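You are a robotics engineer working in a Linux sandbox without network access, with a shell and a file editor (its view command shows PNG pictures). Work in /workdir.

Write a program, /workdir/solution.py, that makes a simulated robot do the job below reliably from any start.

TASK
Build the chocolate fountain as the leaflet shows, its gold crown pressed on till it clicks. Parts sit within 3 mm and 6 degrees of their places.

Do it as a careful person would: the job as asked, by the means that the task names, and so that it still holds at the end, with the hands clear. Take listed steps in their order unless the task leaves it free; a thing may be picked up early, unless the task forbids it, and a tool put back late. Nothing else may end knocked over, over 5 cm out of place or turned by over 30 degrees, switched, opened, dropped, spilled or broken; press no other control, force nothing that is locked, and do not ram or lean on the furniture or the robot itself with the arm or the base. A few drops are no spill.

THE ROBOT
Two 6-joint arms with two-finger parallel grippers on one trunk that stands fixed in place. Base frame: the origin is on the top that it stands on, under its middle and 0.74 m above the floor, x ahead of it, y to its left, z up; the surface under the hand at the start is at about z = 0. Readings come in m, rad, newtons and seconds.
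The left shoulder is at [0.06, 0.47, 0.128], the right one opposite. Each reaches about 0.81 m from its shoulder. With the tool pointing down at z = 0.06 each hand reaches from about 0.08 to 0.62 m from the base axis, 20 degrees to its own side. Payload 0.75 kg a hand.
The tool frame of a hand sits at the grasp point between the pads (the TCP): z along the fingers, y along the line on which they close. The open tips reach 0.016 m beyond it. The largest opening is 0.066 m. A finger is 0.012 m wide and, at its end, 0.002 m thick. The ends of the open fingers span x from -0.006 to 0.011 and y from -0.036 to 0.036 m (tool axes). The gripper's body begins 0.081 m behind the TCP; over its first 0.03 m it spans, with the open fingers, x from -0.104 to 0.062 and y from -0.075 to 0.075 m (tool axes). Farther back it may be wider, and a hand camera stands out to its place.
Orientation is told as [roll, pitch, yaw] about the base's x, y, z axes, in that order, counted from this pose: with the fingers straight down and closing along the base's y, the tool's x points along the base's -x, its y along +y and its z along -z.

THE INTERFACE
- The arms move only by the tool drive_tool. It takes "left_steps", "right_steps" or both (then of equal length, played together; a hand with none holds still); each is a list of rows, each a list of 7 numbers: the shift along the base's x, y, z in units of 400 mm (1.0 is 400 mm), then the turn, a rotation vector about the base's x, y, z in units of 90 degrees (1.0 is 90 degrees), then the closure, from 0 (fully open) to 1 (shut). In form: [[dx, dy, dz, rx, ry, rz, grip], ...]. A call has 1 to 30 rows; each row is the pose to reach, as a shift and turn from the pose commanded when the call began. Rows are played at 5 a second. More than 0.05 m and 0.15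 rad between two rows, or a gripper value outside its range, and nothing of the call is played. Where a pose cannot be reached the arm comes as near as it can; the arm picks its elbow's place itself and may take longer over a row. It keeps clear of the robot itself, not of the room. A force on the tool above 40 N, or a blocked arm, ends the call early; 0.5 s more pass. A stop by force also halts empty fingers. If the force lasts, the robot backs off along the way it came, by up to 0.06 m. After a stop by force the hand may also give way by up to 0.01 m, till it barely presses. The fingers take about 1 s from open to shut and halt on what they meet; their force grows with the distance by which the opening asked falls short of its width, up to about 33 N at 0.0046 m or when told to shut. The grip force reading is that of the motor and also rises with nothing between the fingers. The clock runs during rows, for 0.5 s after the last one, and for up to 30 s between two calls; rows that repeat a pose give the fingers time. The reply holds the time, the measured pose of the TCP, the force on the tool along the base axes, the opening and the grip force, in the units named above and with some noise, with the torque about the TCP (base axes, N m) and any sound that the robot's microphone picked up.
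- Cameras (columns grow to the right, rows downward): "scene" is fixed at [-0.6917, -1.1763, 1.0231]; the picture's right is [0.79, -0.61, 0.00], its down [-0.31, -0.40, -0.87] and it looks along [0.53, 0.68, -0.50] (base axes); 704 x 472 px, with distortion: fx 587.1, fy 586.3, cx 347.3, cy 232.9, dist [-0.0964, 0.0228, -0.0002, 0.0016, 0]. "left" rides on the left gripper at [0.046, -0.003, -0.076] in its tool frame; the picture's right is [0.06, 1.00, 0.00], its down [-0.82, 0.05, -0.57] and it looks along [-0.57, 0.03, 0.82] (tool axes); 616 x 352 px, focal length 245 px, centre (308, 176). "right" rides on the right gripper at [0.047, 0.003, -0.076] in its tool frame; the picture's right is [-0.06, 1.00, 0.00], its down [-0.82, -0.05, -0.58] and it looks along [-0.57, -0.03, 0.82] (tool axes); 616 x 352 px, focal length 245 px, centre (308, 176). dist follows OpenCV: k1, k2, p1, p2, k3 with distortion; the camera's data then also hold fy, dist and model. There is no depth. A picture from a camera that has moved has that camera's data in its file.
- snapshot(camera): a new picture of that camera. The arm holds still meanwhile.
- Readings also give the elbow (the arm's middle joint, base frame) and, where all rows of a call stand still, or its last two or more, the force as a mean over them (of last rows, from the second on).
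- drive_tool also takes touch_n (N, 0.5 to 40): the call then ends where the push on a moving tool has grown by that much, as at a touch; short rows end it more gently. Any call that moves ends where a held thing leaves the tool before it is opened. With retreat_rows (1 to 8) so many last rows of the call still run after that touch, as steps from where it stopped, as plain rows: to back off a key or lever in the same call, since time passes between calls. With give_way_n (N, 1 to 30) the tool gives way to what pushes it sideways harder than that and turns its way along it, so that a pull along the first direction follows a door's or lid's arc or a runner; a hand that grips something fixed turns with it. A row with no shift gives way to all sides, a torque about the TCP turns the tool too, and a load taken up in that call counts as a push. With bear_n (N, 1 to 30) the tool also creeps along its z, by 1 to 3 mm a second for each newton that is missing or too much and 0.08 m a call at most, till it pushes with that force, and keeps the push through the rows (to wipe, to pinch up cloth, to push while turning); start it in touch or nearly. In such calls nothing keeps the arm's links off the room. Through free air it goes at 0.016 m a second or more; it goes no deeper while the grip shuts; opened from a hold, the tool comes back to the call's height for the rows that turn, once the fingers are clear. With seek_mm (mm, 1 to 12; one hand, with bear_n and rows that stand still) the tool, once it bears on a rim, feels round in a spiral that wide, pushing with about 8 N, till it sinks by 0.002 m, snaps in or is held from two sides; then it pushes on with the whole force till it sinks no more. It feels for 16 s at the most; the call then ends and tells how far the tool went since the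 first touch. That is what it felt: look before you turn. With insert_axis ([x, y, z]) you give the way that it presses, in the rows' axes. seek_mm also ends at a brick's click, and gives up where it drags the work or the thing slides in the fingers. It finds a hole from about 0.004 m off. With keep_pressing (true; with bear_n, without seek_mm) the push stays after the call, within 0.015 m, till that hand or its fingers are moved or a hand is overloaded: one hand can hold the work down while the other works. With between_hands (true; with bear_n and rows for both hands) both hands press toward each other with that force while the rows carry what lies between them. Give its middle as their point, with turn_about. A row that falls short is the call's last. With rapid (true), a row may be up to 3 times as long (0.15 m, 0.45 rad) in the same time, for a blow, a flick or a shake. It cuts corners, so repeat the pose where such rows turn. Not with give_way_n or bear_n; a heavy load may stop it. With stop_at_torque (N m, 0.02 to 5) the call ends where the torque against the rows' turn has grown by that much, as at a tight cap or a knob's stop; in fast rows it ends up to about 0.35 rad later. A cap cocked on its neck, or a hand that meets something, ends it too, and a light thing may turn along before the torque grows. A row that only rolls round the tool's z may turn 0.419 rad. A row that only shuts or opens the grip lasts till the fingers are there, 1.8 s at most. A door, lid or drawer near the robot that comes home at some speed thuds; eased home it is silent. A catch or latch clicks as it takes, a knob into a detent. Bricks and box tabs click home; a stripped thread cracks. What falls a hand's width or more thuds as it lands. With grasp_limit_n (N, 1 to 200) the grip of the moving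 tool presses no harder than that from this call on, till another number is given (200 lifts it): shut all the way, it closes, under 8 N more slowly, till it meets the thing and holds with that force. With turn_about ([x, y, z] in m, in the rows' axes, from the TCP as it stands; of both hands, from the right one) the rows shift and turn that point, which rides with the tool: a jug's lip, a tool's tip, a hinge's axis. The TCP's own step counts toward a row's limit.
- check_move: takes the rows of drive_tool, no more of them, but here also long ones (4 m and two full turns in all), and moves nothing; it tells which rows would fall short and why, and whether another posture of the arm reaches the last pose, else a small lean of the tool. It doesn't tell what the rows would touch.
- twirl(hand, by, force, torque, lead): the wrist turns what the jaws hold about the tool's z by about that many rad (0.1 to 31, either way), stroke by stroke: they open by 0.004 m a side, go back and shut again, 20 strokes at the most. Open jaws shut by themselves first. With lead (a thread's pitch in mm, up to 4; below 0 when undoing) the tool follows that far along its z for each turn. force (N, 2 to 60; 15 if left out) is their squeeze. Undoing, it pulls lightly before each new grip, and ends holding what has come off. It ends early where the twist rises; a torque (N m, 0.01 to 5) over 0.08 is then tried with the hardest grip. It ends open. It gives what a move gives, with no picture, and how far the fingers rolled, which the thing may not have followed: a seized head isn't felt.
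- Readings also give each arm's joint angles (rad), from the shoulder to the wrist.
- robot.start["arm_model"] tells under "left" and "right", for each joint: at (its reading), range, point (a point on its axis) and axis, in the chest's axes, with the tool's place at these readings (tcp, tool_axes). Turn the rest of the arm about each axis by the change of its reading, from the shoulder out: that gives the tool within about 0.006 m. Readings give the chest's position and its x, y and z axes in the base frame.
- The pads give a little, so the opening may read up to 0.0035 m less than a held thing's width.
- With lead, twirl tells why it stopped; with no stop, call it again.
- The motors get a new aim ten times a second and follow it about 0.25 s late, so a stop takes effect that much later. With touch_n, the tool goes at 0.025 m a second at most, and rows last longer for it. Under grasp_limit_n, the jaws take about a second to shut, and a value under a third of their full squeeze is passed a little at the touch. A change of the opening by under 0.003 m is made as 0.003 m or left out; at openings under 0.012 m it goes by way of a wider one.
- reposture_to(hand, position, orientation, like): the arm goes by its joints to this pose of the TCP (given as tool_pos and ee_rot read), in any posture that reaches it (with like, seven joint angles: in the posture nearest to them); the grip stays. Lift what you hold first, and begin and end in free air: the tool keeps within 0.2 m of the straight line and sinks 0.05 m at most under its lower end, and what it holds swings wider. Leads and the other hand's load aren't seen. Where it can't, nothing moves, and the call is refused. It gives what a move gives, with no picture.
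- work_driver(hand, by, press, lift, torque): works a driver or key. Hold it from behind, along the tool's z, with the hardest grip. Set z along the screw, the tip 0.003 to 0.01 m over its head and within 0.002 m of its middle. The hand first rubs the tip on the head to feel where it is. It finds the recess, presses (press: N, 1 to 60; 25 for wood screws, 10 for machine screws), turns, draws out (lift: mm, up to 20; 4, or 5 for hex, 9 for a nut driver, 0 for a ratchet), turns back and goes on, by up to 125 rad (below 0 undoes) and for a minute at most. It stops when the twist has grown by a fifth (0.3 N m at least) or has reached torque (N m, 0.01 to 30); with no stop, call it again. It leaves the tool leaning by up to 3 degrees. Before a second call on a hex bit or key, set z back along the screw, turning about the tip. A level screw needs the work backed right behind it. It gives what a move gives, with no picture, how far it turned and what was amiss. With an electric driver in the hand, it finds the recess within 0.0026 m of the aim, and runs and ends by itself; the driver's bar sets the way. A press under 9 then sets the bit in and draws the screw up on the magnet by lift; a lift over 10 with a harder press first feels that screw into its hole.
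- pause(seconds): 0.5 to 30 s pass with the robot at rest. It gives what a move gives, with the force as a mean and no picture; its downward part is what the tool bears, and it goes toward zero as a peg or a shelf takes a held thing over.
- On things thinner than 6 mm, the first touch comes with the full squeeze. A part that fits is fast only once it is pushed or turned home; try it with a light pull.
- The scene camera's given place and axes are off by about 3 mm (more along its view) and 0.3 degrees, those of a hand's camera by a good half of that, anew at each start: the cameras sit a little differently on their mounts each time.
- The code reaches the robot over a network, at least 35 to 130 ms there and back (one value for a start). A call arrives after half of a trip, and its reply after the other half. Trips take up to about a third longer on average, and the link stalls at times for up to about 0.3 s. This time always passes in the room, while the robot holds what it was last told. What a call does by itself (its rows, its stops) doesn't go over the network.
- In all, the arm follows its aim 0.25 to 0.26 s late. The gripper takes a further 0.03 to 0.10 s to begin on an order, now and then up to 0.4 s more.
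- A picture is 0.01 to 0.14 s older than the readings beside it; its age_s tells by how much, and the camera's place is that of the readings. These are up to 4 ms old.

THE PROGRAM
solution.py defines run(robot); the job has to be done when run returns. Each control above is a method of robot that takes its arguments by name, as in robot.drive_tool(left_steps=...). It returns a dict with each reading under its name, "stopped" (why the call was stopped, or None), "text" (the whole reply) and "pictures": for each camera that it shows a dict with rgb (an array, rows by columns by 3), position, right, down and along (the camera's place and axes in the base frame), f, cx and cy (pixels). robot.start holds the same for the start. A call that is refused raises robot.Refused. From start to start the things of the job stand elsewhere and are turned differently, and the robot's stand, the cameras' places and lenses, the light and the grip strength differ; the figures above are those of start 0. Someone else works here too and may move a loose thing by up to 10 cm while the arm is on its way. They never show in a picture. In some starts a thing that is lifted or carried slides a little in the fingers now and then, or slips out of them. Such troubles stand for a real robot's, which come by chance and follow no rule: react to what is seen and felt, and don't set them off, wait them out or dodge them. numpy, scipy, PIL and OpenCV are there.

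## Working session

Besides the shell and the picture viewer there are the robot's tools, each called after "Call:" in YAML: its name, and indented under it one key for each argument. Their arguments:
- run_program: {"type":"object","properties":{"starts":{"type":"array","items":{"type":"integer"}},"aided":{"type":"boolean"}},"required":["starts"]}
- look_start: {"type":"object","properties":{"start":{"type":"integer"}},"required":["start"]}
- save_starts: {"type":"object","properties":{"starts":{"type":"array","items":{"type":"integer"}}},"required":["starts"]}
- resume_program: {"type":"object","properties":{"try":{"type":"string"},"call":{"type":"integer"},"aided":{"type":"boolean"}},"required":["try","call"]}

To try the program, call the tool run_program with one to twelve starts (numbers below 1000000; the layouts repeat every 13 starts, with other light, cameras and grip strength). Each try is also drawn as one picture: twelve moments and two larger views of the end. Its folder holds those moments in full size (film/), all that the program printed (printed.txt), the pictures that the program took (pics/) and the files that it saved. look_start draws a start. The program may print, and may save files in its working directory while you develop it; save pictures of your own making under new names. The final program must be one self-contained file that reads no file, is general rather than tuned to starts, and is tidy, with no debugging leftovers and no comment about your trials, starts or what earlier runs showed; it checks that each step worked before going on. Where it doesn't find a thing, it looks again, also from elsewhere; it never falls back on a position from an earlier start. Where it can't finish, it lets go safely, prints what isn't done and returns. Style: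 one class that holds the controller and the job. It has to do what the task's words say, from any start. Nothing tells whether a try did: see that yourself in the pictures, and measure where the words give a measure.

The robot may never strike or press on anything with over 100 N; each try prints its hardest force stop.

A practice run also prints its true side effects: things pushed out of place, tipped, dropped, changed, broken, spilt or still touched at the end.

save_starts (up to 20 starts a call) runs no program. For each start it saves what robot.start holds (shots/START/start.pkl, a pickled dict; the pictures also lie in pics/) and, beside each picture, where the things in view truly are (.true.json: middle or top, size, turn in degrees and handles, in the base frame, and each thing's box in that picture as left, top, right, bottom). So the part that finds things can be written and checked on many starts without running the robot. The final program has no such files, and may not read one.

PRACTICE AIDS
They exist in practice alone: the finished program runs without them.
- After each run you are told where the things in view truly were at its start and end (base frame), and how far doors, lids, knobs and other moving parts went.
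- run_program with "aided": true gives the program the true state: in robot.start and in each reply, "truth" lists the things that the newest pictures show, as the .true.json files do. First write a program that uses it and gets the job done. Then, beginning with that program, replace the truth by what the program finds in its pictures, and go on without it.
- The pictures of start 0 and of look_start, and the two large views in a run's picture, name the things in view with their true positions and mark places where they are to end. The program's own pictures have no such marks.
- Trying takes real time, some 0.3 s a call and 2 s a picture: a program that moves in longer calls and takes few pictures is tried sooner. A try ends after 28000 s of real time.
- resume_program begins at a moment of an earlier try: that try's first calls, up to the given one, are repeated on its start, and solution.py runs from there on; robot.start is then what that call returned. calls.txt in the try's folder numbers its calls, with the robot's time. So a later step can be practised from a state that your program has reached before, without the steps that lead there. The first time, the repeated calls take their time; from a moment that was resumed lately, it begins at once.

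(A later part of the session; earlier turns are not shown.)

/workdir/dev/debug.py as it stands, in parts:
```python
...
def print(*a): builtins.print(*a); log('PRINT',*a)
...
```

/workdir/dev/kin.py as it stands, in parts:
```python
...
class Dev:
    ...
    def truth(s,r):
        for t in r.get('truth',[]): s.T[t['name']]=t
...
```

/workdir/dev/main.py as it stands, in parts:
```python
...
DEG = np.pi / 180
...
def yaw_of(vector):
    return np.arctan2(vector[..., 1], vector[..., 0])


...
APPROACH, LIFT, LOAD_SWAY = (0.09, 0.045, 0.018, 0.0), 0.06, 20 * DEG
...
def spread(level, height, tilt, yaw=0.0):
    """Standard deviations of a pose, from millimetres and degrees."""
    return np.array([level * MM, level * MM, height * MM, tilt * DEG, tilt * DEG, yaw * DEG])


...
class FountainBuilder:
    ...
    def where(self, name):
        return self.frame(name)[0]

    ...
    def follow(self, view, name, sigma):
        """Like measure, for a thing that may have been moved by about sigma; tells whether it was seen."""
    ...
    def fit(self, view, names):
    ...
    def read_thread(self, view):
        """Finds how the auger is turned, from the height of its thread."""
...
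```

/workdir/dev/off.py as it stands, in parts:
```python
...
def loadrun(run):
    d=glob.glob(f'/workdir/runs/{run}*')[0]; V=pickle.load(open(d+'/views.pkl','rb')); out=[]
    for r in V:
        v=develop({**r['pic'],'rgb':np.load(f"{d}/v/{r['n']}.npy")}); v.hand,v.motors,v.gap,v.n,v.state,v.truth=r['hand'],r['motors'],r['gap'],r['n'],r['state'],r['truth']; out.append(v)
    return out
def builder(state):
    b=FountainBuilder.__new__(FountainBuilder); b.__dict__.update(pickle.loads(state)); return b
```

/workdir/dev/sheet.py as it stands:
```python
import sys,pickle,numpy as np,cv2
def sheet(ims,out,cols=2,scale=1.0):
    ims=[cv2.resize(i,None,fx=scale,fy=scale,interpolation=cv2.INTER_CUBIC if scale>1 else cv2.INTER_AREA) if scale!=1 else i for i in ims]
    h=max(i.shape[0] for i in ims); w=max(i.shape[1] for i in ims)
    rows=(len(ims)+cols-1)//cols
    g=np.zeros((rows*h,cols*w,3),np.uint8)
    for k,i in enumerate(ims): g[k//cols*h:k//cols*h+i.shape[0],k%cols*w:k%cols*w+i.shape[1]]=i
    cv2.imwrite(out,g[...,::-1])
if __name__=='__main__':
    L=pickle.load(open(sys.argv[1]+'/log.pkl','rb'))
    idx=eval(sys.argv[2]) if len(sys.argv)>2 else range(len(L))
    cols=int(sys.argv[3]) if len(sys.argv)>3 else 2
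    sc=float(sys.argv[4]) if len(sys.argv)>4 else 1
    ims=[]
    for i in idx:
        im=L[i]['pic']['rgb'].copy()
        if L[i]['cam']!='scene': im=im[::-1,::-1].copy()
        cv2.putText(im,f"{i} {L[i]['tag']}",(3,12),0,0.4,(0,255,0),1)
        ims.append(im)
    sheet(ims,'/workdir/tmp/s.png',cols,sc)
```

```bash
cd /workdir && cat dev/debug.py dev/build.py dev/ed.py tmp/rf.py tmp/r8.py; cat tmp/show.py; ls runs | tail -20
```

```text
import pickle, time, os, sys, traceback
np.set_printoptions(precision=1, suppress=True, linewidth=200)
NAMES={'base':'fountain base','basin':'fountain basin','auger':'auger','holder':'auger holder','column':'fountain column','large tier':'large fountain tier','medium tier':'medium fountain tier','small tier':'small fountain tier','crown':'fountain crown','guide':'auger guide','leaflet':'fountain leaflet'}
LOG=open('log.txt','w')
import builtins
def log(*a): builtins.print(*a,file=LOG,flush=True)
def print(*a): builtins.print(*a); log('PRINT',*a)
class Spy:
    busy=None
    def __init__(s,robot,n=0):
        s._r=robot; s.n=n; s.start=robot.start; s.Refused=robot.Refused; s.T={}; s.pic=None; s.note(robot.start)
    def note(s,r):
        for t in r.get('truth') or []:
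            o=s.T.get(t['name'])
            if o and t['name'] in NAMES.values() and NAMES.get(s.busy)!=t['name'] and (np.linalg.norm(np.subtract(o['centre'],t['centre']))>0.004 or abs(o['tilt']-t['tilt'])>3): log('   MOVED',s.n,t['name'],o['centre'],t['centre'],t['tilt'])
            s.T[t['name']]=t
    def __getattr__(s,k):
        f=getattr(s._r,k)
        def g(**kw):
            try: r=f(**kw)
            except s.Refused as e: log('   ! REFUSED',k,e,kw if k!='drive_tool' else ''); raise
            s.n+=1; s.note(r)
            if k=='snapshot': s.pic=r['pictures'][kw['camera']]
            else:
                extra=[l for l in r['text'].split('\n') if l and not l.startswith(('left_','right_','chest','time_s')) and 'joints allow' not in l]
                if extra or r.get('stopped'): log('   !',s.n,k,r.get('stopped'),extra)
            return r
        return g
class Debug(FountainBuilder):
    verbose=True; views=None
    def look(s,hand):
        v=super().look(hand); v.n=s.robot.n; v.pic=s.robot.pic
        if s.views is None: s.views=[]
        s.views.append(dict(n=v.n,hand=hand,motors=v.motors,gap=v.gap,pic={k:x for k,x in v.pic.items() if k!='rgb'},state=s.state(),truth=dict(s.robot.T)))
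        os.makedirs('v',exist_ok=True); np.save(f'v/{v.n}.npy',v.pic['rgb'])
        return v
    def fit(s,view,names):
        f=super().fit(view,names)
        if s.verbose: log(f'    fit {view.n} {view.hand} {names[0]}+{len(names)-1}', 'none' if f is None else f'n{f.count} sc {f.score:.2f} sur {f.surprise:.1f} {f.twist[:3]*1e3} {f.twist[3:]/DEG}')
        return f
    def plan(s,name):
        p=super().plan(name); log(f'PLAN {name} {p.hand} tilt {p.tilt/DEG:.0f} yaw {p.yaw/DEG:.0f} space {p.space*1e3:.0f} q {p.q[2]/DEG}'); return p
    def drive(s,hand,shifts,turns=None,**o):
        a=s.where(hand)
        try: return super().drive(hand,shifts,turns,**o)
        finally:
            b=s.where(hand); tw=twist_between(a,b,a[:3,3]); name=s.held(hand)
            log(f'  drive {s.robot.n} {hand} cmd {shifts[-1]*1e3} {"" if turns is None else turns[-1]/DEG} got {tw[:3]*1e3} {tw[3:]/DEG} gap {s.gap[hand]*1e3:.1f} F {np.array(s.reply[hand+"_ft_force"])} {o or ""}',s.mis(name) if name else '')
    onto=None
    def misfit(s,name,*a):
        s.onto=a; return super().misfit(name,*a)
    def mis(s,name):
        m=FountainBuilder.misfit(s,name,*(s.onto or PARTS[name].gates[0]))
        return '' if np.linalg.norm(m.aside)>0.03 else f'| h {m.height*1e3:.1f} aside {m.aside[0]*1e3:.2f} {m.aside[1]*1e3:.2f} turn {m.turn[:2]/DEG}'+(f' yaw {yaw_of(s.where(name)[:3,0])/DEG:.1f}' if name=='auger' else '')
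    def observe(s,hand,name,*a,**k):
        r=super().observe(hand,name,*a,**k); log('  OBS',s.robot.n,s.mis(name)); return r
    def state(s): return pickle.dumps({k:v for k,v in s.__dict__.items() if k not in('robot','views','reply','troubles')})
    def put(s,name,parent,*a):
        if parent in HANDS: s.robot.busy=name
        return super().put(name,parent,*a)
    def recover(s,name):
        log('RECOVER',s.robot.n,name,sys.exc_info()[1]); s.robot.busy=None; return super().recover(name)
    def add(s,name):
        super().add(name); s.robot.busy=None; s.mark('added '+name)
    def explore(s):
        super().explore(); s.mark('explored')
    def pick(s,name):
        h=super().pick(name); s.mark('picked '+name); return h
    def mark(s,tag):
        log(f'MARK {tag} call {s.robot.n} t={s.reply["time_s"]}'); open(f'state_{s.robot.n}.pkl','wb').write(s.state())
    @classmethod
    def resume(c,robot,path):
        s=c.__new__(c); s.robot=Spy(robot,int(path.split('_')[-1][:-4])); s.__dict__.update(pickle.load(open(path,'rb'))); s.reply=robot.start; s.troubles=(RuntimeError,robot.Refused); s.__dict__.setdefault('clicked',False); return s
    def dump(s): pickle.dump(s.views,open('views.pkl','wb'))
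    def compare(s):
        for n in s.things:
            t=s.robot.T.get(NAMES[n]); T=s.where(n)
            if t: c=T[:3,3]+T[:3,2]*t['size'][2]/2; print('  ',n,T[:3,3]*1e3,'err',(c-t['centre'])*1e3,'tilt %.1f/%s'%(tilt_of(T)/DEG,t['tilt']),'yaw %.0f/%s'%(np.arctan2(T[1,0],T[0,0])/DEG,t['yaw']))
        t=s.robot.T.get('fountain leaflet')
        if s.leaflet is not None and t: print('   leaflet',s.leaflet[:2,3]*1e3,np.arctan2(s.leaflet[1,0],s.leaflet[0,0])/DEG,t['centre'],t['yaw'])
import glob,sys
src=''.join(open(f).read() for f in sorted(glob.glob('/workdir/dev/src/[a-y]_*.py')))
open('/workdir/dev/main.py','w').write(src)
if len(sys.argv)>1:
    extra='' if sys.argv[1]=='final' else '\n\n'+open('/workdir/dev/debug.py').read()+'\n\n'+open(sys.argv[1]).read()
    open('/workdir/solution.py','w').write(src+extra)
def sub(f,a,b):
    f='/workdir/dev/src/'+f if not f.startswith('/') else f
    import glob
    f=glob.glob(f+'*')[0]
    s=open(f).read(); assert s.count(a)==1,(f,a,s.count(a)); open(f,'w').write(s.replace(a,b))
def run(robot):
    b=Debug(Spy(robot)); t=time.process_time()
    try: b.build()
    except Exception: traceback.print_exc(); log(traceback.format_exc())
    sys.stdout=LOG; b.compare(); print('cpu',time.process_time()-t); b.dump()
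def run(robot):
    b=Debug.resume(robot,'/workdir/runs/024_start0/state_517.pkl')
    try:
        b.add('crown'); b.add('guide')
    except Exception: traceback.print_exc()
    b.compare(); b.dump()
import sys; sys.path.insert(0,'/workdir/dev')
from off import *
V=loadrun(sys.argv[1]); ns=eval(sys.argv[2]); ims=[]
for i,v in enumerate(V):
    if v.n in ns:
        b=builder(V[min(i+1,len(V)-1)].state if len(sys.argv)>4 and sys.argv[4]=='next' else v.state)
        im=overlay(b,v,list(b.things),2) if (len(sys.argv)<4 or sys.argv[3]!='raw') else cv2.resize(v.image.clip(0,255).astype(np.uint8)[::-1,::-1],None,fx=2,fy=2,interpolation=cv2.INTER_CUBIC)
        cv2.putText(im,f'{v.n} {v.hand}',(5,25),0,0.8,(255,255,0),2); ims.append(im)
sheet(ims,'/workdir/tmp/s.png',2 if len(ims)>1 else 1,0.75 if len(ims)>1 else 1)
014_start0
015_start0
016_start0
017_start0
018_start0
019_start0
020_start0
021_start0
022_start0
023_start0
024_start0
025_start0
026_start0
027_start0
028_start105
028_start106
028_start107
028_start108
028_start109
028_start110
```

View /workdir/start0/pics/000_scene.png

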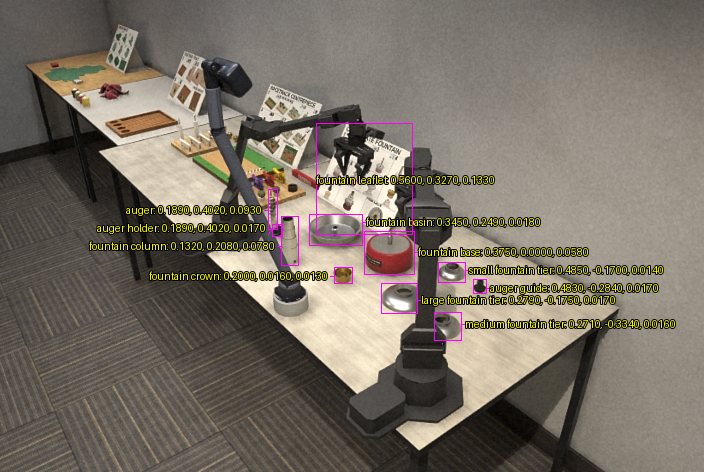

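```bash
cd /workdir && grep -n "MARK added basin" -A40 runs/028_start106/log.txt | cut -c1-220; cat dev/off.py
```

```text
154:MARK added basin call 126 t=146.1
155-   ! 127 check_move None ['every row is in reach']
156-PLAN auger left tilt 49 yaw 0 space 51 q [101.5 -18.3 147.5 -50.7  72.6 127.3]
157-  drive 129 left cmd [0. 0. 0.]  got [ 0.   0.  -0.1] [-0. -0.  0.] gap 66.0 F [0.1 2.4 1.3]  
158-    fit 132 left holder+0 n97 sc 0.83 sur 4.9 [-2.9 -0.8  1.9] [-0.  -0.4 -0. ]
159-    fit 132 left holder+0 n97 sc 0.83 sur 0.5 [-3.  -0.7  1.7] [ 0.  -0.1 -0.1]
160-    fit 134 left holder+0 none
161-    fit 134 left holder+0 none
162-PRINT Trouble with the auger: the auger is not where it was
163-RECOVER 134 auger None
164-  drive 135 left cmd [0. 0. 0.]  got [ 0.5 -0.1 -0.1] [-0.1 -0.4 -0.1] gap 66.0 F [ 1.  -1.2  3. ]  
165-  drive 136 right cmd [0. 0. 0.]  got [ 0.1 -0.3  0.1] [ 0.1  0.  -0. ] gap 65.8 F [0.1 0.5 0.9]  
166-    fit 140 left holder+0 n83 sc 0.77 sur 1.2 [-0.1 -1.2  2.7] [0.8 0.1 0.1]
167-    fit 143 left holder+0 n83 sc 0.83 sur 2.3 [-1.9 -1.   1.9] [ 0.2 -0.2  0.1]
168-    fit 147 left holder+0 n88 sc 0.77 sur 3.9 [-1.7  1.5  1.3] [-0.5 -0.4 -0.2]
169-   ! 148 check_move None ['every row is in reach']
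170-PLAN auger left tilt 49 yaw 0 space 51 q [101.2 -18.1 147.7 -50.8  72.1 127.4]
171-  drive 150 left cmd [0. 0. 0.]  got [-0.  -0.  -0.1] [-0.  0.  0.] gap 66.0 F [ 2.9 -4.   4. ]  
172-    fit 153 left holder+0 n95 sc 0.81 sur 1.0 [-0.6 -0.9  0.7] [-0.  -0.1  0.1]
173-    fit 153 left holder+0 n95 sc 0.81 sur 0.2 [-0.6 -0.9  0.7] [-0.  0.  0.]
174-    fit 155 left holder+0 none
175-    fit 155 left holder+0 none
176-PRINT Trouble with the auger: the auger is not where it was
177-RECOVER 155 auger None
178-  drive 156 left cmd [0. 0. 0.]  got [ 0.4  0.1 -0.1] [-0.1 -0.4 -0.4] gap 66.0 F [ 0.3 -2.7  3.4]  
179-  drive 157 right cmd [0. 0. 0.]  got [0. 0. 0.] [0. 0. 0.] gap 65.8 F [ 1.2  0.2 -0.4]  
180-    fit 161 left holder+0 n83 sc 0.77 sur 0.4 [ 0.4 -0.8  2. ] [0.3 0.1 0.1]
181-    fit 164 left holder+0 n84 sc 0.81 sur 2.2 [-1.7 -0.7  1.9] [ 0.2 -0.2  0.1]
182-    fit 168 left holder+0 n88 sc 0.75 sur 1.6 [-0.8  0.9  0.4] [-0.4 -0.2 -0.1]
183-   ! 169 check_move None ['every row is in reach']
184-PLAN auger left tilt 49 yaw 0 space 51 q [101.2 -17.9 147.6 -50.9  72.  127.4]
185-  drive 171 left cmd [0. 0. 0.]  got [-0.1  0.   0. ] [ 0.  0. -0.] gap 66.0 F [ 1.7 -2.6 -0.2]  
186-    fit 174 left holder+0 n95 sc 0.82 sur 0.7 [-0.4 -0.7  0.7] [-0.1 -0.1  0. ]
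187-    fit 174 left holder+0 n95 sc 0.82 sur 0.2 [-0.5 -0.8  0.7] [-0.1 -0.  -0. ]
188-    fit 176 left holder+0 none
189-    fit 176 left holder+0 none
190-PRINT Trouble with the auger: the auger is not where it was
191-RECOVER 176 auger None
192-  drive 177 left cmd [0. 0. 0.]  got [0.1 0.2 0.1] [ 0.1 -0.3 -0.2] gap 66.0 F [ 1.4 -1.   3. ]  
193-  drive 178 right cmd [0. 0. 0.]  got [-0. -0.  0.] [0. 0. 0.] gap 65.8 F [0.9 0.1 0.3]  
194-    fit 182 left holder+0 n83 sc 0.78 sur 0.3 [ 0.2 -0.1  1.9] [0.3 0.2 0.1]
import sys,pickle,time; sys.path.insert(0,'/workdir/dev')
from main import *
from sheet import sheet
np.set_printoptions(precision=2,suppress=True,linewidth=200)
NAMES={'base':'fountain base','basin':'fountain basin','auger':'auger','holder':'auger holder','column':'fountain column','large tier':'large fountain tier','medium tier':'medium fountain tier','small tier':'small fountain tier','crown':'fountain crown','guide':'auger guide','leaflet':'fountain leaflet'}
def overlay(b,view,names,sc=2,half=None):
    now=b.motors,b.gap; b.motors,b.gap=view.motors,view.gap
    P,_=b.edges_in_view(view,names); b.motors,b.gap=now
    im=cv2.resize(view.image.clip(0,255).astype(np.uint8),None,fx=sc,fy=sc,interpolation=cv2.INTER_CUBIC); U=(project(view,P)+0.5)*sc-0.5
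    for a in U[::2]: cv2.circle(im,tuple(int(x) for x in np.round(a*8)),5,(0,255,0),-1,cv2.LINE_AA,3)
    if half and len(U):
        m=((U.min(0)+U.max(0))/2).astype(int); k=half*sc; im=cv2.copyMakeBorder(im,k,k,k,k,0)[m[1]:m[1]+2*k,m[0]:m[0]+2*k]
    return np.ascontiguousarray(im[::-1,::-1])
def oldlog(run):
    L=pickle.load(open(f'/workdir/runs/{run}/log.pkl','rb')); T={}
    for l in L[::-1]:
        for t in l.get('truth') or []: T[t['name']]=t
    s=int(run.split('start')[1])%13; st=pickle.load(open(f'/workdir/shots/{s}/start.pkl','rb'))
    b=FountainBuilder(Record(start=st))
    def view(l):
        b.take(l['last']); v=develop(l['pic']); v.hand,v.motors,v.gap=l['cam'],b.motors,b.gap; return v
    return L,T,b,view
import glob
def loadrun(run):
    d=glob.glob(f'/workdir/runs/{run}*')[0]; V=pickle.load(open(d+'/views.pkl','rb')); out=[]
    for r in V:
        v=develop({**r['pic'],'rgb':np.load(f"{d}/v/{r['n']}.npy")}); v.hand,v.motors,v.gap,v.n,v.state,v.truth=r['hand'],r['motors'],r['gap'],r['n'],r['state'],r['truth']; out.append(v)
    return out
def builder(state):
    b=FountainBuilder.__new__(FountainBuilder); b.__dict__.update(pickle.loads(state)); return b
```

```bash
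cd /workdir && python3 tmp/show.py 028_start106 "[132,134]"
```

```text
(no output)
```

View /workdir/tmp/s.png

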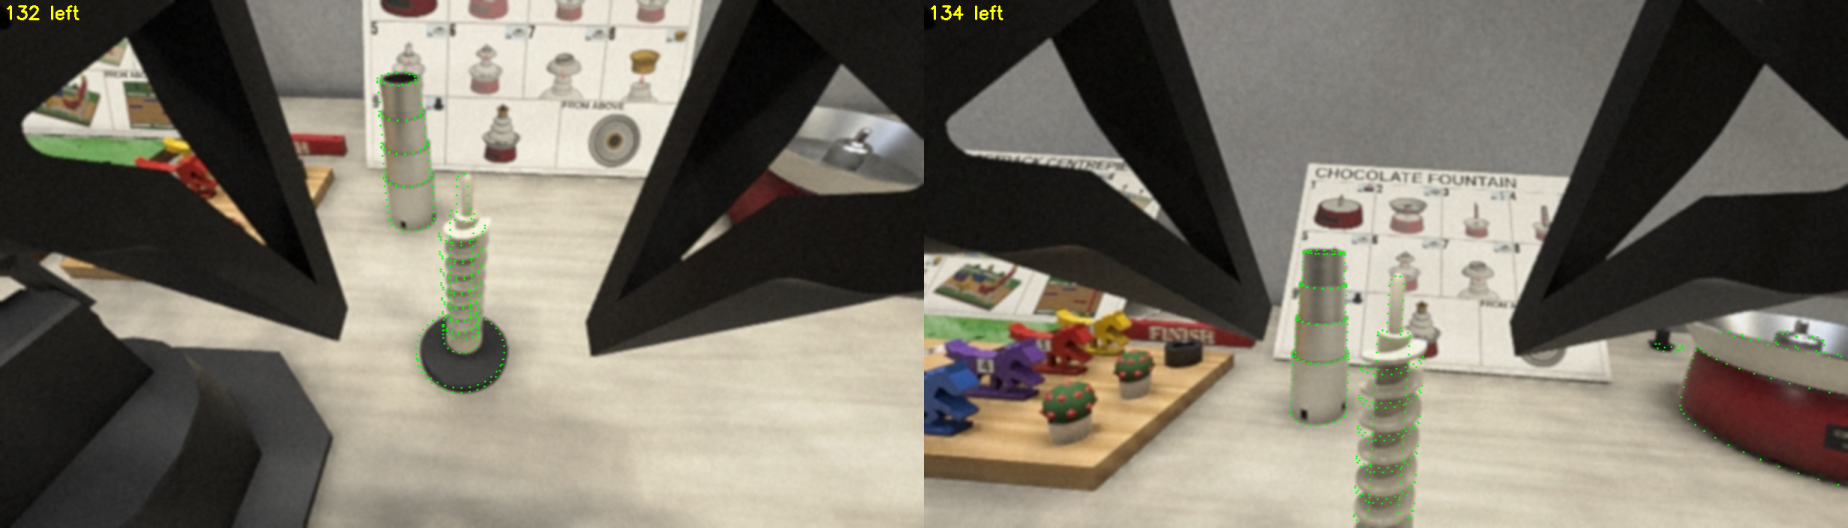

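```bash
cd /workdir && python3 - <<'E'
import sys; sys.path.insert(0,'dev'); from ed import sub
sub('h_','''            seen = self.follow(view, standing, spread(6, 0, 0))
            if standing != name:
                if back == APPROACH[1]:
                    self.read_thread(view)
                seen |= back != APPROACH[0] and self.follow(view, name, spread(1, 0.5, 1, 5))
            if not seen:
''','''            if name == "auger" and back in APPROACH[:2]:
                self.read_thread(view)
            if not self.follow(view, name, spread(6, 0, 0)):
''')
E
python3 dev/build.py tmp/rf.py; cat > tmp/t1.py <<'E'
import sys; sys.path.insert(0,'/workdir/dev')
from off import *
import glob
for r in range(105,111):
    V=loadrun(f'028_start{r}')
    for i,v in enumerate(V):
        b=builder(v.state)
        if 'basin' in b.tower and b.fit(v,['holder']) is None and b.fit(v,['auger']) is not None and np.linalg.norm(b.where('auger')[:2,3]-b.where(v.hand)[:2,3])<0.1:
            b.read_thread(v); f=b.fit(v,['auger']); ok=b.follow(v,'auger',spread(6,0,0)); T=b.where('auger'); t=v.truth['auger']
            print(r,v.n,ok,'%.2f'%f.score,f.count,'yaw %.0f'%(yaw_of(T[:3,0])/DEG),t['yaw'],(T[:3,3]+T[:3,2]*t['size'][2]/2-t['centre'])*1e3)
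E
python3 tmp/t1.py
```

```text
105 155 True 0.61 427 yaw -90 -93.0 [-2.04  1.76 -0.43]
105 176 True 0.63 428 yaw -87 -93.0 [-1.88  2.13 -0.52]
105 197 True 0.60 432 yaw -88 -93.0 [-2.25  1.92 -0.47]
105 218 True 0.60 421 yaw -103 -93.0 [-2.78  1.53 -0.26]
105 239 True 0.61 429 yaw -86 -93.0 [-2.06  2.02 -0.43]
105 260 True 0.62 424 yaw -86 -93.0 [-2.04  2.31 -0.49]
106 134 True 0.60 395 yaw -81 -86.0 [ 4.89 -0.93 -0.32]
106 155 True 0.62 396 yaw -82 -86.0 [ 5.84 -0.03 -0.2 ]
106 176 True 0.62 402 yaw -81 -86.0 [ 6.1   0.03 -0.14]
106 197 True 0.60 394 yaw -81 -86.0 [ 6.16  0.08 -0.07]
106 218 True 0.62 407 yaw -82 -86.0 [ 5.94  0.2  -0.09]
106 239 True 0.61 399 yaw -83 -86.0 [ 6.04  0.43 -0.06]
107 143 True 0.61 470 yaw -68 -81.0 [ 1.52 -2.53 -0.4 ]
107 162 True 0.60 480 yaw -64 -81.0 [ 1.4  -2.39 -0.46]
107 181 True 0.62 477 yaw -84 -81.0 [ 1.04 -1.76 -0.22]
107 200 True 0.64 483 yaw -67 -81.0 [ 1.12 -2.27 -0.43]
107 219 True 0.63 471 yaw -67 -81.0 [ 1.15 -2.15 -0.36]
107 236 True 0.62 462 yaw -70 -81.0 [ 1.22 -2.27 -0.25]
108 136 True 0.58 475 yaw -117 -119.0 [-9.43  1.22 -0.61]
108 155 True 0.57 479 yaw -115 -119.0 [-8.91  1.18 -0.6 ]
108 174 True 0.55 482 yaw -117 -119.0 [-9.51  1.44 -0.42]
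108 193 True 0.58 478 yaw -103 -119.0 [-8.99  1.45 -0.44]
108 212 True 0.56 480 yaw -117 -119.0 [-9.66  1.48 -0.4 ]
108 231 True 0.57 483 yaw -117 -119.0 [-9.84  1.83 -0.39]
109 136 True 0.76 411 yaw -104 -112.0 [ 2.2  -1.43 -0.49]
109 156 True 0.75 409 yaw -103 -112.0 [ 2.79 -1.41 -0.49]
109 176 True 0.76 409 yaw -108 -112.0 [ 2.29 -1.24 -0.48]
109 196 True 0.75 412 yaw -105 -112.0 [ 2.44 -1.39 -0.4 ]
109 216 True 0.78 415 yaw -104 -112.0 [ 2.31 -1.27 -0.45]
109 236 True 0.75 414 yaw -103 -112.0 [ 2.38 -1.31 -0.46]
110 141 True 0.77 415 yaw -135 -123.0 [ 1.2  -4.14 -0.33]
110 161 True 0.77 413 yaw -116 -123.0 [ 0.86 -4.83 -0.3 ]
110 181 True 0.75 415 yaw -118 -123.0 [ 0.81 -4.63 -0.33]
110 201 True 0.75 411 yaw -123 -123.0 [ 0.97 -4.76 -0.29]
110 221 True 0.75 410 yaw -122 -123.0 [ 1.06 -4.69 -0.22]
110 241 True 0.76 398 yaw -122 -123.0 [ 0.75 -4.81 -0.21]
```

Call:
run_program:
  starts: [105,106,107,108,109,110]
  aided: true

```text
start 105: the program ran to its end; ended at 656 s after 683 calls; force stops 0; side effects: none; picture: runs/029_start105/film.png
truly, at the start (base frame, m): fountain basin middle [0.217, 0.223, 0.018], turned -105.0 degrees; auger middle [0.219, 0.389, 0.093], turned -93.0 degrees; fountain column middle [0.409, 0.449, 0.078], turned 158.0 degrees; large fountain tier middle [0.234, -0.208, 0.017], turned 36.0 degrees; medium fountain tier middle [0.312, -0.419, 0.016], turned 34.0 degrees; small fountain tier middle [0.451, -0.156, 0.014], turned -176.0 degrees; auger guide middle [0.474, -0.485, 0.017], turned -7.0 degrees; fountain crown middle [0.485, -0.307, 0.013], turned -177.0 degrees; fountain base middle [0.375, 0.0, 0.058], turned -90.0 degrees; fountain leaflet middle [0.624, 0.157, 0.133], turned -92.0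 degrees; auger holder middle [0.219, 0.389, 0.017], turned -93.0 degrees
truly, at the end (base frame, m): fountain basin middle [0.375, -0.001, 0.088], turned -144.0 degrees; fountain column middle [0.375, -0.001, 0.152], turned 53.0 degrees; large fountain tier middle [0.375, -0.001, 0.129], turned -47.0 degrees; medium fountain tier middle [0.375, -0.001, 0.166], turned 170.0 degrees; small fountain tier middle [0.375, -0.001, 0.199], turned 133.0 degrees; auger guide middle [0.375, -0.001, 0.243], turned 141.0 degrees; fountain crown middle [0.375, -0.001, 0.232], turned 133.0 degrees; auger holder middle [0.218, 0.393, 0.017], turned -93.0 degrees; rose bush middle [0.265, 0.61, 0.033], turned -90.0 degrees; rose bush middle [0.33, 0.61, 0.033], turned -90.0 degrees; podium middle [0.405, 0.61, 0.023], turned -90.0 degrees; parts holder middle [0.338, 0.67, 0.009], turned -90.0 degrees; purple racehorse middle [0.31, 0.715, 0.038], turned -90.0 degrees; red racehorse middle [0.36, 0.715, 0.038], turned -90.0 degrees
The fountain is built and its crown has clicked.

start 106: the program ran to its end; ended at 692 s after 717 calls; force stops 0; side effects: none; picture: runs/029_start106/film.png
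truly, at the start (base frame, m): fountain basin middle [0.17, 0.083, 0.018], turned 175.0 degrees; auger middle [0.175, 0.282, 0.093], turned -86.0 degrees; fountain column middle [0.358, 0.35, 0.078], turned -17.0 degrees; large fountain tier middle [0.246, -0.38, 0.017], turned -91.0 degrees; medium fountain tier middle [0.489, -0.549, 0.016], turned -26.0 degrees; small fountain tier middle [0.448, -0.329, 0.014], turned 139.0 degrees; auger guide middle [0.622, -0.156, 0.017], turned -85.0 degrees; fountain crown middle [0.154, -0.142, 0.013], turned -48.0 degrees; fountain base middle [0.375, -0.1, 0.058], turned -90.0 degrees; fountain leaflet middle [0.56, 0.221, 0.133], turned -90.0 degrees; auger holder middle [0.175, 0.282, 0.017], turned -86.0 degrees
truly, at the end (base frame, m): fountain basin middle [0.375, -0.1, 0.088], turned 143.0 degrees; fountain column middle [0.376, -0.1, 0.152], turned -106.0 degrees; large fountain tier middle [0.376, -0.1, 0.129], turned -101.0 degrees; medium fountain tier middle [0.376, -0.101, 0.166], turned 84.0 degrees; small fountain tier middle [0.376, -0.1, 0.199], turned 120.0 degrees; auger guide middle [0.375, -0.1, 0.243], turned -63.0 degrees; fountain crown middle [0.376, -0.1, 0.232], turned -28.0 degrees; rose bush middle [0.265, 0.51, 0.033], turned -90.0 degrees; rose bush middle [0.33, 0.51, 0.033], turned -90.0 degrees; podium middle [0.405, 0.51, 0.023], turned -90.0 degrees; auger holder middle [0.171, 0.284, 0.017], turned -86.0 degrees; blue racehorse middle [0.26, 0.615, 0.038], turned -90.0 degrees; purple racehorse middle [0.31, 0.615, 0.038], turned -90.0 degrees; parts holder middle [0.338, 0.57, 0.009], turned -90.0 degrees; red racehorse middle [0.36, 0.615, 0.038], turned -90.0 degrees; yellow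 racehorse middle [0.41, 0.615, 0.038], turned -90.0 degrees
Trouble with the basin: the fingers do not get round the basin
The fountain is built and its crown has clicked.

start 107: the program ran to its end; ended at 828 s after 804 calls; force stops 0; side effects: none; picture: runs/029_start107/film.png
truly, at the start (base frame, m): fountain basin middle [0.292, 0.222, 0.018], turned 93.0 degrees; auger middle [0.123, 0.263, 0.093], turned -81.0 degrees; fountain column middle [0.375, 0.506, 0.078], turned -112.0 degrees; large fountain tier middle [0.229, -0.192, 0.017], turned -88.0 degrees; medium fountain tier middle [0.221, -0.379, 0.016], turned 48.0 degrees; small fountain tier middle [0.387, -0.177, 0.014], turned 56.0 degrees; auger guide middle [0.518, -0.28, 0.017], turned -113.0 degrees; fountain crown middle [0.482, -0.403, 0.013], turned 120.0 degrees; fountain base middle [0.275, 0.0, 0.058], turned -90.0 degrees; fountain leaflet middle [0.533, 0.239, 0.133], turned -88.0 degrees; auger holder middle [0.123, 0.263, 0.017], turned -81.0 degrees
truly, at the end (base frame, m): fountain basin middle [0.275, 0.0, 0.088], turned 116.0 degrees; fountain column middle [0.276, 0.0, 0.152], turned 120.0 degrees; large fountain tier middle [0.276, 0.0, 0.129], turned -157.0 degrees; medium fountain tier middle [0.276, 0.0, 0.166], turned 26.0 degrees; small fountain tier middle [0.276, 0.0, 0.199], turned 36.0 degrees; auger guide middle [0.275, 0.0, 0.243], turned -93.0 degrees; fountain crown middle [0.276, 0.0, 0.232], turned -142.0 degrees; rose bush middle [0.23, 0.61, 0.033], turned -90.0 degrees; podium middle [0.305, 0.61, 0.023], turned -90.0 degrees; rose bush middle [0.165, 0.61, 0.033], turned -90.0 degrees; auger holder middle [0.122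, 0.267, 0.017], turned -80.0 degrees; fountain leaflet middle [0.533, 0.239, 0.133], turned -88.0 degrees; parts holder middle [0.238, 0.67, 0.009], turned -90.0 degrees; red racehorse middle [0.26, 0.715, 0.038], turned -90.0 degrees; yellow racehorse middle [0.31, 0.715, 0.038], turned -90.0 degrees; purple racehorse middle [0.21, 0.715, 0.038], turned -90.0 degrees
Trouble with the guide: the guide is not to be seen in the fingers
Trouble with the guide: the guide is not to be found
Trouble with the guide: no hand can get at the guide
Trouble with the guide: no hand can get at the guide
Trouble with the guide: no hand can get at the guide
Trouble with the guide: no hand can get at the guide
Giving up: the guide could not be put on
Not done: guide

start 108: the program ran to its end; ended at 730 s after 722 calls; force stops 0; side effects: none; picture: runs/029_start108/film.png
truly, at the start (base frame, m): fountain basin middle [0.224, 0.26, 0.018], turned 179.0 degrees; auger middle [0.294, 0.444, 0.093], turned -119.0 degrees; fountain column middle [0.377, 0.276, 0.078], turned -116.0 degrees; large fountain tier middle [0.151, -0.063, 0.017], turned -97.0 degrees; medium fountain tier middle [0.14, -0.235, 0.016], turned -153.0 degrees; small fountain tier middle [0.513, -0.079, 0.014], turned 97.0 degrees; auger guide middle [0.274, -0.481, 0.017], turned -113.0 degrees; fountain crown middle [0.306, -0.161, 0.013], turned 135.0 degrees; fountain base middle [0.325, 0.05, 0.058], turned -90.0 degrees; fountain leaflet middle [0.561, 0.252, 0.133], turned -92.0 degrees; auger holder middle [0.294, 0.444, 0.017], turned -119.0 degrees
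truly, at the end (base frame, m): fountain basin middle [0.324, 0.05, 0.088], turned -141.0 degrees; fountain column middle [0.324, 0.05, 0.152], turned -100.0 degrees; large fountain tier middle [0.324, 0.05, 0.129], turned -163.0 degrees; medium fountain tier middle [0.324, 0.05, 0.166], turned -89.0 degrees; small fountain tier middle [0.324, 0.05, 0.199], turned 81.0 degrees; auger guide middle [0.324, 0.05, 0.243], turned 28.0 degrees; fountain crown middle [0.324, 0.05, 0.232], turned 47.0 degrees; auger holder middle [0.291, 0.444, 0.017], turned -120.0 degrees; fountain leaflet middle [0.561, 0.252, 0.133], turned -92.0 degrees; rose bush middle [0.28, 0.66, 0.033], turned -90.0 degrees; rose bush middle [0.215, 0.66, 0.033], turned -90.0 degrees; podium middle [0.355, 0.66, 0.023], turned -90.0 degrees; fountain base middle [0.325, 0.05, 0.058], turned -90.0 degrees
Trouble with the small tier: the small tier has left the fingers
The fountain is built and its crown has clicked.

start 109: the program ran to its end; ended at 711 s after 705 calls; force stops 0; side effects: none; picture: runs/029_start109/film.png
truly, at the start (base frame, m): fountain basin middle [0.387, 0.178, 0.018], turned 179.0 degrees; auger middle [0.325, 0.356, 0.093], turned -112.0 degrees; fountain column middle [0.194, 0.11, 0.078], turned -81.0 degrees; large fountain tier middle [0.272, -0.233, 0.017], turned 173.0 degrees; medium fountain tier middle [0.222, -0.468, 0.016], turned -167.0 degrees; small fountain tier middle [0.48, -0.401, 0.014], turned -2.0 degrees; auger guide middle [0.573, -0.125, 0.017], turned 109.0 degrees; fountain crown middle [0.443, -0.206, 0.013], turned 51.0 degrees; fountain base middle [0.375, -0.05, 0.058], turned -90.0 degrees; fountain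 leaflet middle [0.631, 0.173, 0.133], turned -91.0 degrees; auger holder middle [0.325, 0.356, 0.017], turned -112.0 degrees
truly, at the end (base frame, m): fountain basin middle [0.375, -0.05, 0.088], turned 119.0 degrees; fountain column middle [0.375, -0.049, 0.152], turned -105.0 degrees; large fountain tier middle [0.375, -0.05, 0.129], turned 102.0 degrees; medium fountain tier middle [0.375, -0.049, 0.166], turned 135.0 degrees; small fountain tier middle [0.375, -0.049, 0.199], turned 11.0 degrees; auger guide middle [0.374, -0.049, 0.243], turned 101.0 degrees; fountain crown middle [0.375, -0.049, 0.232], turned 28.0 degrees; auger holder middle [0.321, 0.359, 0.017], turned -112.0 degrees; rose bush middle [0.265, 0.56, 0.033], turned -90.0 degrees; rose bush middle [0.33, 0.56, 0.033], turned -90.0 degrees; podium middle [0.405, 0.56, 0.023], turned -90.0 degrees; blue racehorse middle [0.26, 0.665, 0.038], turned -90.0 degrees; purple racehorse middle [0.31, 0.665, 0.038], turned -90.0 degrees; parts holder middle [0.338, 0.62, 0.009], turned -90.0 degrees; red racehorse middle [0.36, 0.665, 0.038], turned -90.0 degrees; yellow racehorse middle [0.41, 0.665, 0.038], turned -90.0 degrees
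Trouble with the guide: the fingers do not get round the guide
The fountain is built and its crown has clicked.

start 110: the program ran to its end; ended at 770 s after 748 calls; force stops 0; side effects: none; picture: runs/029_start110/film.png
truly, at the start (base frame, m): fountain basin middle [0.169, 0.098, 0.018], turned -79.0 degrees; auger middle [0.205, 0.294, 0.093], turned -123.0 degrees; fountain column middle [0.383, 0.339, 0.078], turned -41.0 degrees; large fountain tier middle [0.095, -0.179, 0.017], turned 82.0 degrees; medium fountain tier middle [0.41, -0.536, 0.016], turned 57.0 degrees; small fountain tier middle [0.449, -0.268, 0.014], turned 173.0 degrees; auger guide middle [0.236, -0.332, 0.017], turned 177.0 degrees; fountain crown middle [0.5, -0.39, 0.013], turned 6.0 degrees; rose bush middle [0.33, 0.51, 0.033], turned -90.0 degrees; podium middle [0.405, 0.51, 0.023], turned -90.0 degrees; rose bush middle [0.265, 0.51, 0.033], turned -90.0 degrees; yellow racehorse middle [0.41, 0.615, 0.038], turned -90.0 degrees; red racehorse middle [0.36, 0.615, 0.038], turned -90.0 degrees; parts holder middle [0.338, 0.57, 0.009], turned -90.0 degrees; finish banner middle [0.51, 0.57, 0.013], turned -90.0 degrees; fountain base middle [0.375, -0.1, 0.058], turned -90.0 degrees
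truly, at the end (base frame, m): fountain basin middle [0.375, -0.099, 0.088], turned -112.0 degrees; auger middle [0.375, -0.1, 0.175], turned -90.0 degrees; fountain column middle [0.375, -0.099, 0.152], turned -127.0 degrees; large fountain tier middle [0.375, -0.099, 0.129], turned 108.0 degrees; medium fountain tier middle [0.375, -0.098, 0.166], turned -175.0 degrees; small fountain tier middle [0.449, -0.268, 0.014], turned 173.0 degrees; auger guide middle [0.236, -0.332, 0.017], turned 177.0 degrees; fountain crown middle [0.5, -0.39, 0.013], turned 6.0 degrees; rose bush middle [0.265, 0.51, 0.033], turned -90.0 degrees; rose bush middle [0.33, 0.51, 0.033], turned -90.0 degrees; auger holder middle [0.2, 0.295, 0.017], turned -123.0 degrees; podium middle [0.405, 0.51, 0.023], turned -90.0 degrees; parts holder middle [0.338, 0.57, 0.009], turned -90.0 degrees; fountain base middle [0.375, -0.1, 0.058], turned -90.0 degrees; finish banner middle [0.51, 0.57, 0.013], turned -90.0 degrees
Trouble with the basin: the basin has left the fingers
Trouble with the basin: the fingers do not get round the basin
Trouble with the large tier: the large tier has left the fingers
Trouble with the medium tier: the medium tier is not to be seen in the fingers
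Trouble with the medium tier: the medium tier is not to be found
Trouble with the medium tier: the medium tier is not to be found
Trouble with the medium tier: the medium tier is not to be found
Trouble with the medium tier: the medium tier is not to be found
Trouble with the medium tier: the medium tier is not to be found
Giving up: the medium tier could not be put on
Not done: medium tier, small tier, crown, guide
```

```bash
cd /workdir && for r in 105 106 107 108 109 110; do echo == $r; grep -E "PRINT|MOVED|RECOVER|REFUSED|^   !" runs/029_start$r/log.txt | grep -v "every row" | cut -c1-230; done
```

```text
== 105
   MOVED 147 auger holder [0.219, 0.389, 0.017] [0.218, 0.393, 0.017] 0
   ! 600 drive_tool None ['heard: snap']
PRINT The fountain is built and its crown has clicked.
PRINT    base [385.2  -9.8   0. ] err [10.2 -9.8 -0.5] tilt 0.0/0 yaw 178/-90.0
PRINT    basin [385.1 -10.2  69.9] err [10.1 -9.1 -0.6] tilt 0.0/0 yaw -39/-144.0
PRINT    large tier [384.9 -10.5 112. ] err [ 9.9 -9.5 -0. ] tilt 0.2/0 yaw -73/-47.0
PRINT    holder [226.5 379.1  -0. ] err [  8.5 -13.9  -0.5] tilt 0.0/0 yaw 0/-93.0
PRINT    column [385.2 -10.3  73.9] err [10.2 -9.4 -0.6] tilt 0.1/0 yaw -106/53.0
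PRINT    medium tier [385.3 -10.5 149.7] err [10.3 -9.5 -0.8] tilt 0.1/0 yaw 126/170.0
PRINT    crown [385.6 -10.4 220. ] err [10.6 -9.4  1. ] tilt 0.1/0 yaw -50/133.0
PRINT    small tier [385.6 -10.1 184.6] err [10.5 -9.1 -0.4] tilt 0.1/0 yaw -56/133.0
PRINT    guide [385.8 -10.3 226.9] err [10.6 -9.5  0.9] tilt 0.7/0 yaw 147/141.0
PRINT    auger [384.9 -10.  101.6] err [10.2 -9.4 -0.9] tilt 0.5/0 yaw -155/-154.0
PRINT    leaflet [640. 150.] 0.0 [0.624, 0.157, 0.133] -92.0
PRINT cpu 155.294953328
== 106
PRINT Trouble with the basin: the fingers do not get round the basin
RECOVER 86 basin None
   MOVED 181 auger holder [0.175, 0.282, 0.017] [0.171, 0.284, 0.017] 0
   ! 403 check_move None ['right hand would fall short: row 1 (row 1: joint 5 at its end (1 is at the shoulder); short by 0.204 m and 1.344 rad; another posture of the arm reaches the last pose)']
   MOVED 501 small fountain tier [0.445, -0.329, 0.014] [0.449, -0.329, 0.014] 0
   ! 634 drive_tool None ['heard: snap']
PRINT The fountain is built and its crown has clicked.
PRINT    base [ 385.6 -105.1    0. ] err [10.6 -5.1 -0.5] tilt 0.0/0 yaw 178/-90.0
PRINT    large tier [ 385.9 -105.1  112.1] err [ 9.9 -5.1  0.1] tilt 0.1/0 yaw -12/-101.0
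PRINT    crown [ 386.2 -105.5  220.1] err [10.2 -5.5  1.1] tilt 0.1/0 yaw 21/-28.0
PRINT    basin [ 385.1 -105.2   69.8] err [10.1 -5.2 -0.7] tilt 0.1/0 yaw -32/143.0
PRINT    small tier [ 385.9 -105.2  184.8] err [ 9.9 -5.3 -0.2] tilt 0.3/0 yaw -18/120.0
PRINT    medium tier [ 386.1 -105.5  149.8] err [10.2 -4.5 -0.7] tilt 0.2/0 yaw 110/84.0
PRINT    column [ 385.9 -105.    73.9] err [ 9.9 -5.  -0.6] tilt 0.0/0 yaw -89/-106.0
PRINT    guide [ 386.2 -104.8  226.9] err [11.  -5.   0.9] tilt 0.9/0 yaw 20/-63.0
PRINT    holder [188.  279.8   0. ] err [17.  -4.2 -0.5] tilt 0.0/0 yaw 0/-86.0
PRINT    auger [ 384.8 -105.3  102. ] err [10.  -4.9 -0.5] tilt 0.3/0 yaw -35/-36.0
PRINT    leaflet [580. 220.] 2.0 [0.56, 0.221, 0.133] -90.0
PRINT cpu 156.807526051
== 107
   MOVED 154 auger holder [0.123, 0.263, 0.017] [0.122, 0.267, 0.017] 0
   ! 607 drive_tool None ['heard: snap']
PRINT Trouble with the guide: the guide is not to be seen in the fingers
RECOVER 662 guide None
   MOVED 665 auger guide [0.275, 0.001, 0.257] [0.275, 0.0, 0.243] 0
PRINT Trouble with the guide: the guide is not to be found
RECOVER 716 guide None
PRINT Trouble with the guide: no hand can get at the guide
RECOVER 770 guide None
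PRINT Trouble with the guide: no hand can get at the guide
RECOVER 781 guide None
PRINT Trouble with the guide: no hand can get at the guide
RECOVER 791 guide None
PRINT Trouble with the guide: no hand can get at the guide
PRINT Giving up: the guide could not be put on
PRINT Not done: guide
PRINT    base [259.7  -2.3   0. ] err [-15.3  -2.3  -0.5] tilt 0.0/0 yaw 180/-90.0
PRINT    basin [260.   -3.2  69.9] err [-15.   -3.2  -0.6] tilt 0.1/0 yaw 22/116.0
PRINT    large tier [260.2  -3.2 112.2] err [-15.9  -3.2   0.2] tilt 0.2/0 yaw -66/-157.0
PRINT    small tier [260.1  -3.4 184.8] err [-15.9  -3.4  -0.2] tilt 0.2/0 yaw -15/36.0
PRINT    medium tier [259.9  -3.4 149.9] err [-16.2  -3.5  -0.6] tilt 0.3/0 yaw -23/26.0
PRINT    guide [461.5  98.5   0. ] err [ 186.5   98.5 -226. ] tilt 0.0/0 yaw -0/-93.0
PRINT    column [260.1  -3.3  74. ] err [-16.   -3.3  -0.5] tilt 0.1/0 yaw -127/120.0
PRINT    crown [260.3  -3.8 220.2] err [-15.8  -3.8   1.2] tilt 0.2/0 yaw 98/-142.0
PRINT    holder [116.1 265.5   0. ] err [-5.9 -1.5 -0.5] tilt 0.0/0 yaw -0/-80.0
PRINT    auger [259.4  -2.7 101.7] err [-15.5  -2.3  -0.8] tilt 0.3/0 yaw -90/-90.0
PRINT    leaflet [530. 230.] -2.0 [0.533, 0.239, 0.133] -88.0
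PRINT cpu 171.51227141200002
== 108
   ! 453 drive_tool stopped in row 13 (right hand): the held thing left the tool; the commanded pose is now the measured one ['stopped in row 13 (right hand): the held thing left the tool; the commanded pose is now the measured on
PRINT Trouble with the small tier: the small tier has left the fingers
RECOVER 453 small tier None
   ! 624 drive_tool None ['heard: snap']
   ! 629 check_move None ["right hand would fall short: row 1 (row 1: the arm would meet the robot's body; short by 0.018 m and 0.087 rad; no clear posture reaches the last pose from here; it does with the tool turned by [-0.07, 0
   ! 630 check_move None ["right hand would fall short: row 1 (row 1: the arm would meet the robot's body; short by 0.014 m and 0.07 rad; no clear posture reaches the last pose from here; it does with the tool turned by [-0.052, 0
PRINT The fountain is built and its crown has clicked.
PRINT    base [328.6  44.9   0. ] err [ 3.6 -5.1 -0.5] tilt 0.0/0 yaw -177/-90.0
PRINT    basin [327.7  45.   70. ] err [ 3.7 -5.  -0.5] tilt 0.0/0 yaw 40/-141.0
PRINT    large tier [327.1  44.9 112.1] err [ 3.1 -5.1  0.1] tilt 0.1/0 yaw -50/-163.0
PRINT    crown [327.8  44.4 220.1] err [ 3.8 -5.6  1.1] tilt 0.1/0 yaw -87/47.0
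PRINT    medium tier [327.4  44.5 149.9] err [ 3.4 -5.5 -0.6] tilt 0.1/0 yaw 69/-89.0
PRINT    holder [290.7 439.1   0. ] err [-0.3 -4.9 -0.5] tilt 0.0/0 yaw 0/-120.0
PRINT    small tier [327.7  44.7 184.8] err [ 3.7 -5.3 -0.2] tilt 0.4/0 yaw -12/81.0
PRINT    column [327.4  44.6  74. ] err [ 3.6 -5.4 -0.5] tilt 0.2/0 yaw 17/-100.0
PRINT    guide [328.5  45.1 227. ] err [ 4.4 -5.1  1. ] tilt 0.8/0 yaw 145/28.0
PRINT    auger [328.2  44.7 101.9] err [ 3.4 -5.2 -0.6] tilt 0.2/0 yaw -149/-149.0
PRINT    leaflet [565. 255.] 0.0 [0.561, 0.252, 0.133] -92.0
PRINT cpu 158.241484251
== 109
   MOVED 146 auger holder [0.325, 0.356, 0.017] [0.321, 0.359, 0.017] 0
   ! 593 drive_tool None ['heard: snap']
PRINT Trouble with the guide: the fingers do not get round the guide
RECOVER 618 guide None
PRINT The fountain is built and its crown has clicked.
PRINT    base [374.2 -50.3   0. ] err [-0.8 -0.3 -0.5] tilt 0.0/0 yaw -179/-90.0
PRINT    crown [374.  -49.9 219.9] err [-0.9 -0.9  0.9] tilt 0.1/0 yaw -22/28.0
PRINT    large tier [373.9 -50.  111.8] err [-1.1  0.  -0.2] tilt 0.1/0 yaw -69/102.0
PRINT    basin [373.6 -49.9  69.7] err [-1.4  0.1 -0.8] tilt 0.2/0 yaw -58/119.0
PRINT    holder [324.  355.4   0. ] err [ 3.  -3.6 -0.5] tilt 0.0/0 yaw 0/-112.0
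PRINT    medium tier [374.2 -49.7 149.7] err [-0.7 -0.7 -0.8] tilt 0.1/0 yaw -59/135.0
PRINT    small tier [374.1 -49.9 184.7] err [-0.9 -0.9 -0.3] tilt 0.2/0 yaw 8/11.0
PRINT    column [373.5 -49.3  73.8] err [-1.2 -0.4 -0.7] tilt 0.2/0 yaw -30/-105.0
PRINT    guide [373.6 -49.8 226.6] err [-0.4 -0.9  0.6] tilt 0.3/0 yaw -7/101.0
PRINT    auger [374.  -50.  101.6] err [-0.6 -0.1 -0.9] tilt 0.3/0 yaw -146/-148.0
PRINT    leaflet [635. 170.] -2.0 [0.631, 0.173, 0.133] -91.0
PRINT cpu 156.04673237
== 110
   ! 91 drive_tool stopped in row 6 (right hand): the held thing left the tool; the commanded pose is now the measured one ['stopped in row 6 (right hand): the held thing left the tool; the commanded pose is now the measured one']
PRINT Trouble with the basin: the basin has left the fingers
RECOVER 91 basin None
PRINT Trouble with the basin: the fingers do not get round the basin
RECOVER 124 basin None
   MOVED 221 auger holder [0.205, 0.294, 0.017] [0.2, 0.295, 0.017] 0
   ! 369 drive_tool stopped in row 14 (right hand): the held thing left the tool; the commanded pose is now the measured one ['stopped in row 14 (right hand): the held thing left the tool; the commanded pose is now the measured on
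PRINT Trouble with the large tier: the large tier has left the fingers
RECOVER 369 large tier None
PRINT Trouble with the medium tier: the medium tier is not to be seen in the fingers
RECOVER 476 medium tier None
   MOVED 479 medium fountain tier [0.376, -0.099, 0.282] [0.375, -0.098, 0.166] 0
PRINT Trouble with the medium tier: the medium tier is not to be found
RECOVER 532 medium tier None
PRINT Trouble with the medium tier: the medium tier is not to be found
RECOVER 586 medium tier None
PRINT Trouble with the medium tier: the medium tier is not to be found
RECOVER 640 medium tier None
PRINT Trouble with the medium tier: the medium tier is not to be found
RECOVER 693 medium tier None
PRINT Trouble with the medium tier: the medium tier is not to be found
PRINT Giving up: the medium tier could not be put on
PRINT Not done: medium tier, small tier, crown, guide
PRINT    base [ 379.1 -109.2    0. ] err [ 4.1 -9.2 -0.5] tilt 0.0/0 yaw 180/-90.0
PRINT    basin [ 378.7 -108.3   69.9] err [ 3.7 -9.3 -0.6] tilt 0.1/0 yaw -28/-112.0
PRINT    large tier [ 378.4 -108.1  112. ] err [ 3.4 -9.   0. ] tilt 0.2/0 yaw 18/108.0
PRINT    small tier [ 450.6 -278.6   -0. ] err [  1.6 -10.6  -0. ] tilt 0.0/0 yaw 0/173.0
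PRINT    crown [ 499.2 -401.6    0. ] err [ -0.8 -11.6   0. ] tilt 0.0/0 yaw -0/6.0
PRINT    medium tier [414. 501.   0.] err [  39.   599.  -150.5] tilt 0.0/0 yaw 0/-175.0
PRINT    column [ 379.  -107.8   73.9] err [ 4.  -8.9 -0.6] tilt 0.1/0 yaw -87/-127.0
PRINT    holder [213.7 287.2   0. ] err [13.7 -7.8 -0.5] tilt 0.0/0 yaw 0/-123.0
PRINT    guide [ 236.4 -339.8   -0. ] err [ 0.4 -7.8 -0. ] tilt 0.0/0 yaw -0/177.0
PRINT    auger [ 378.5 -109.   102. ] err [ 3.9 -8.6 -0.5] tilt 0.4/0 yaw -89/-90.0
PRINT    leaflet [605.  45.] -4.0 [0.594, 0.055, 0.133] -93.0
PRINT cpu 156.103799277
```

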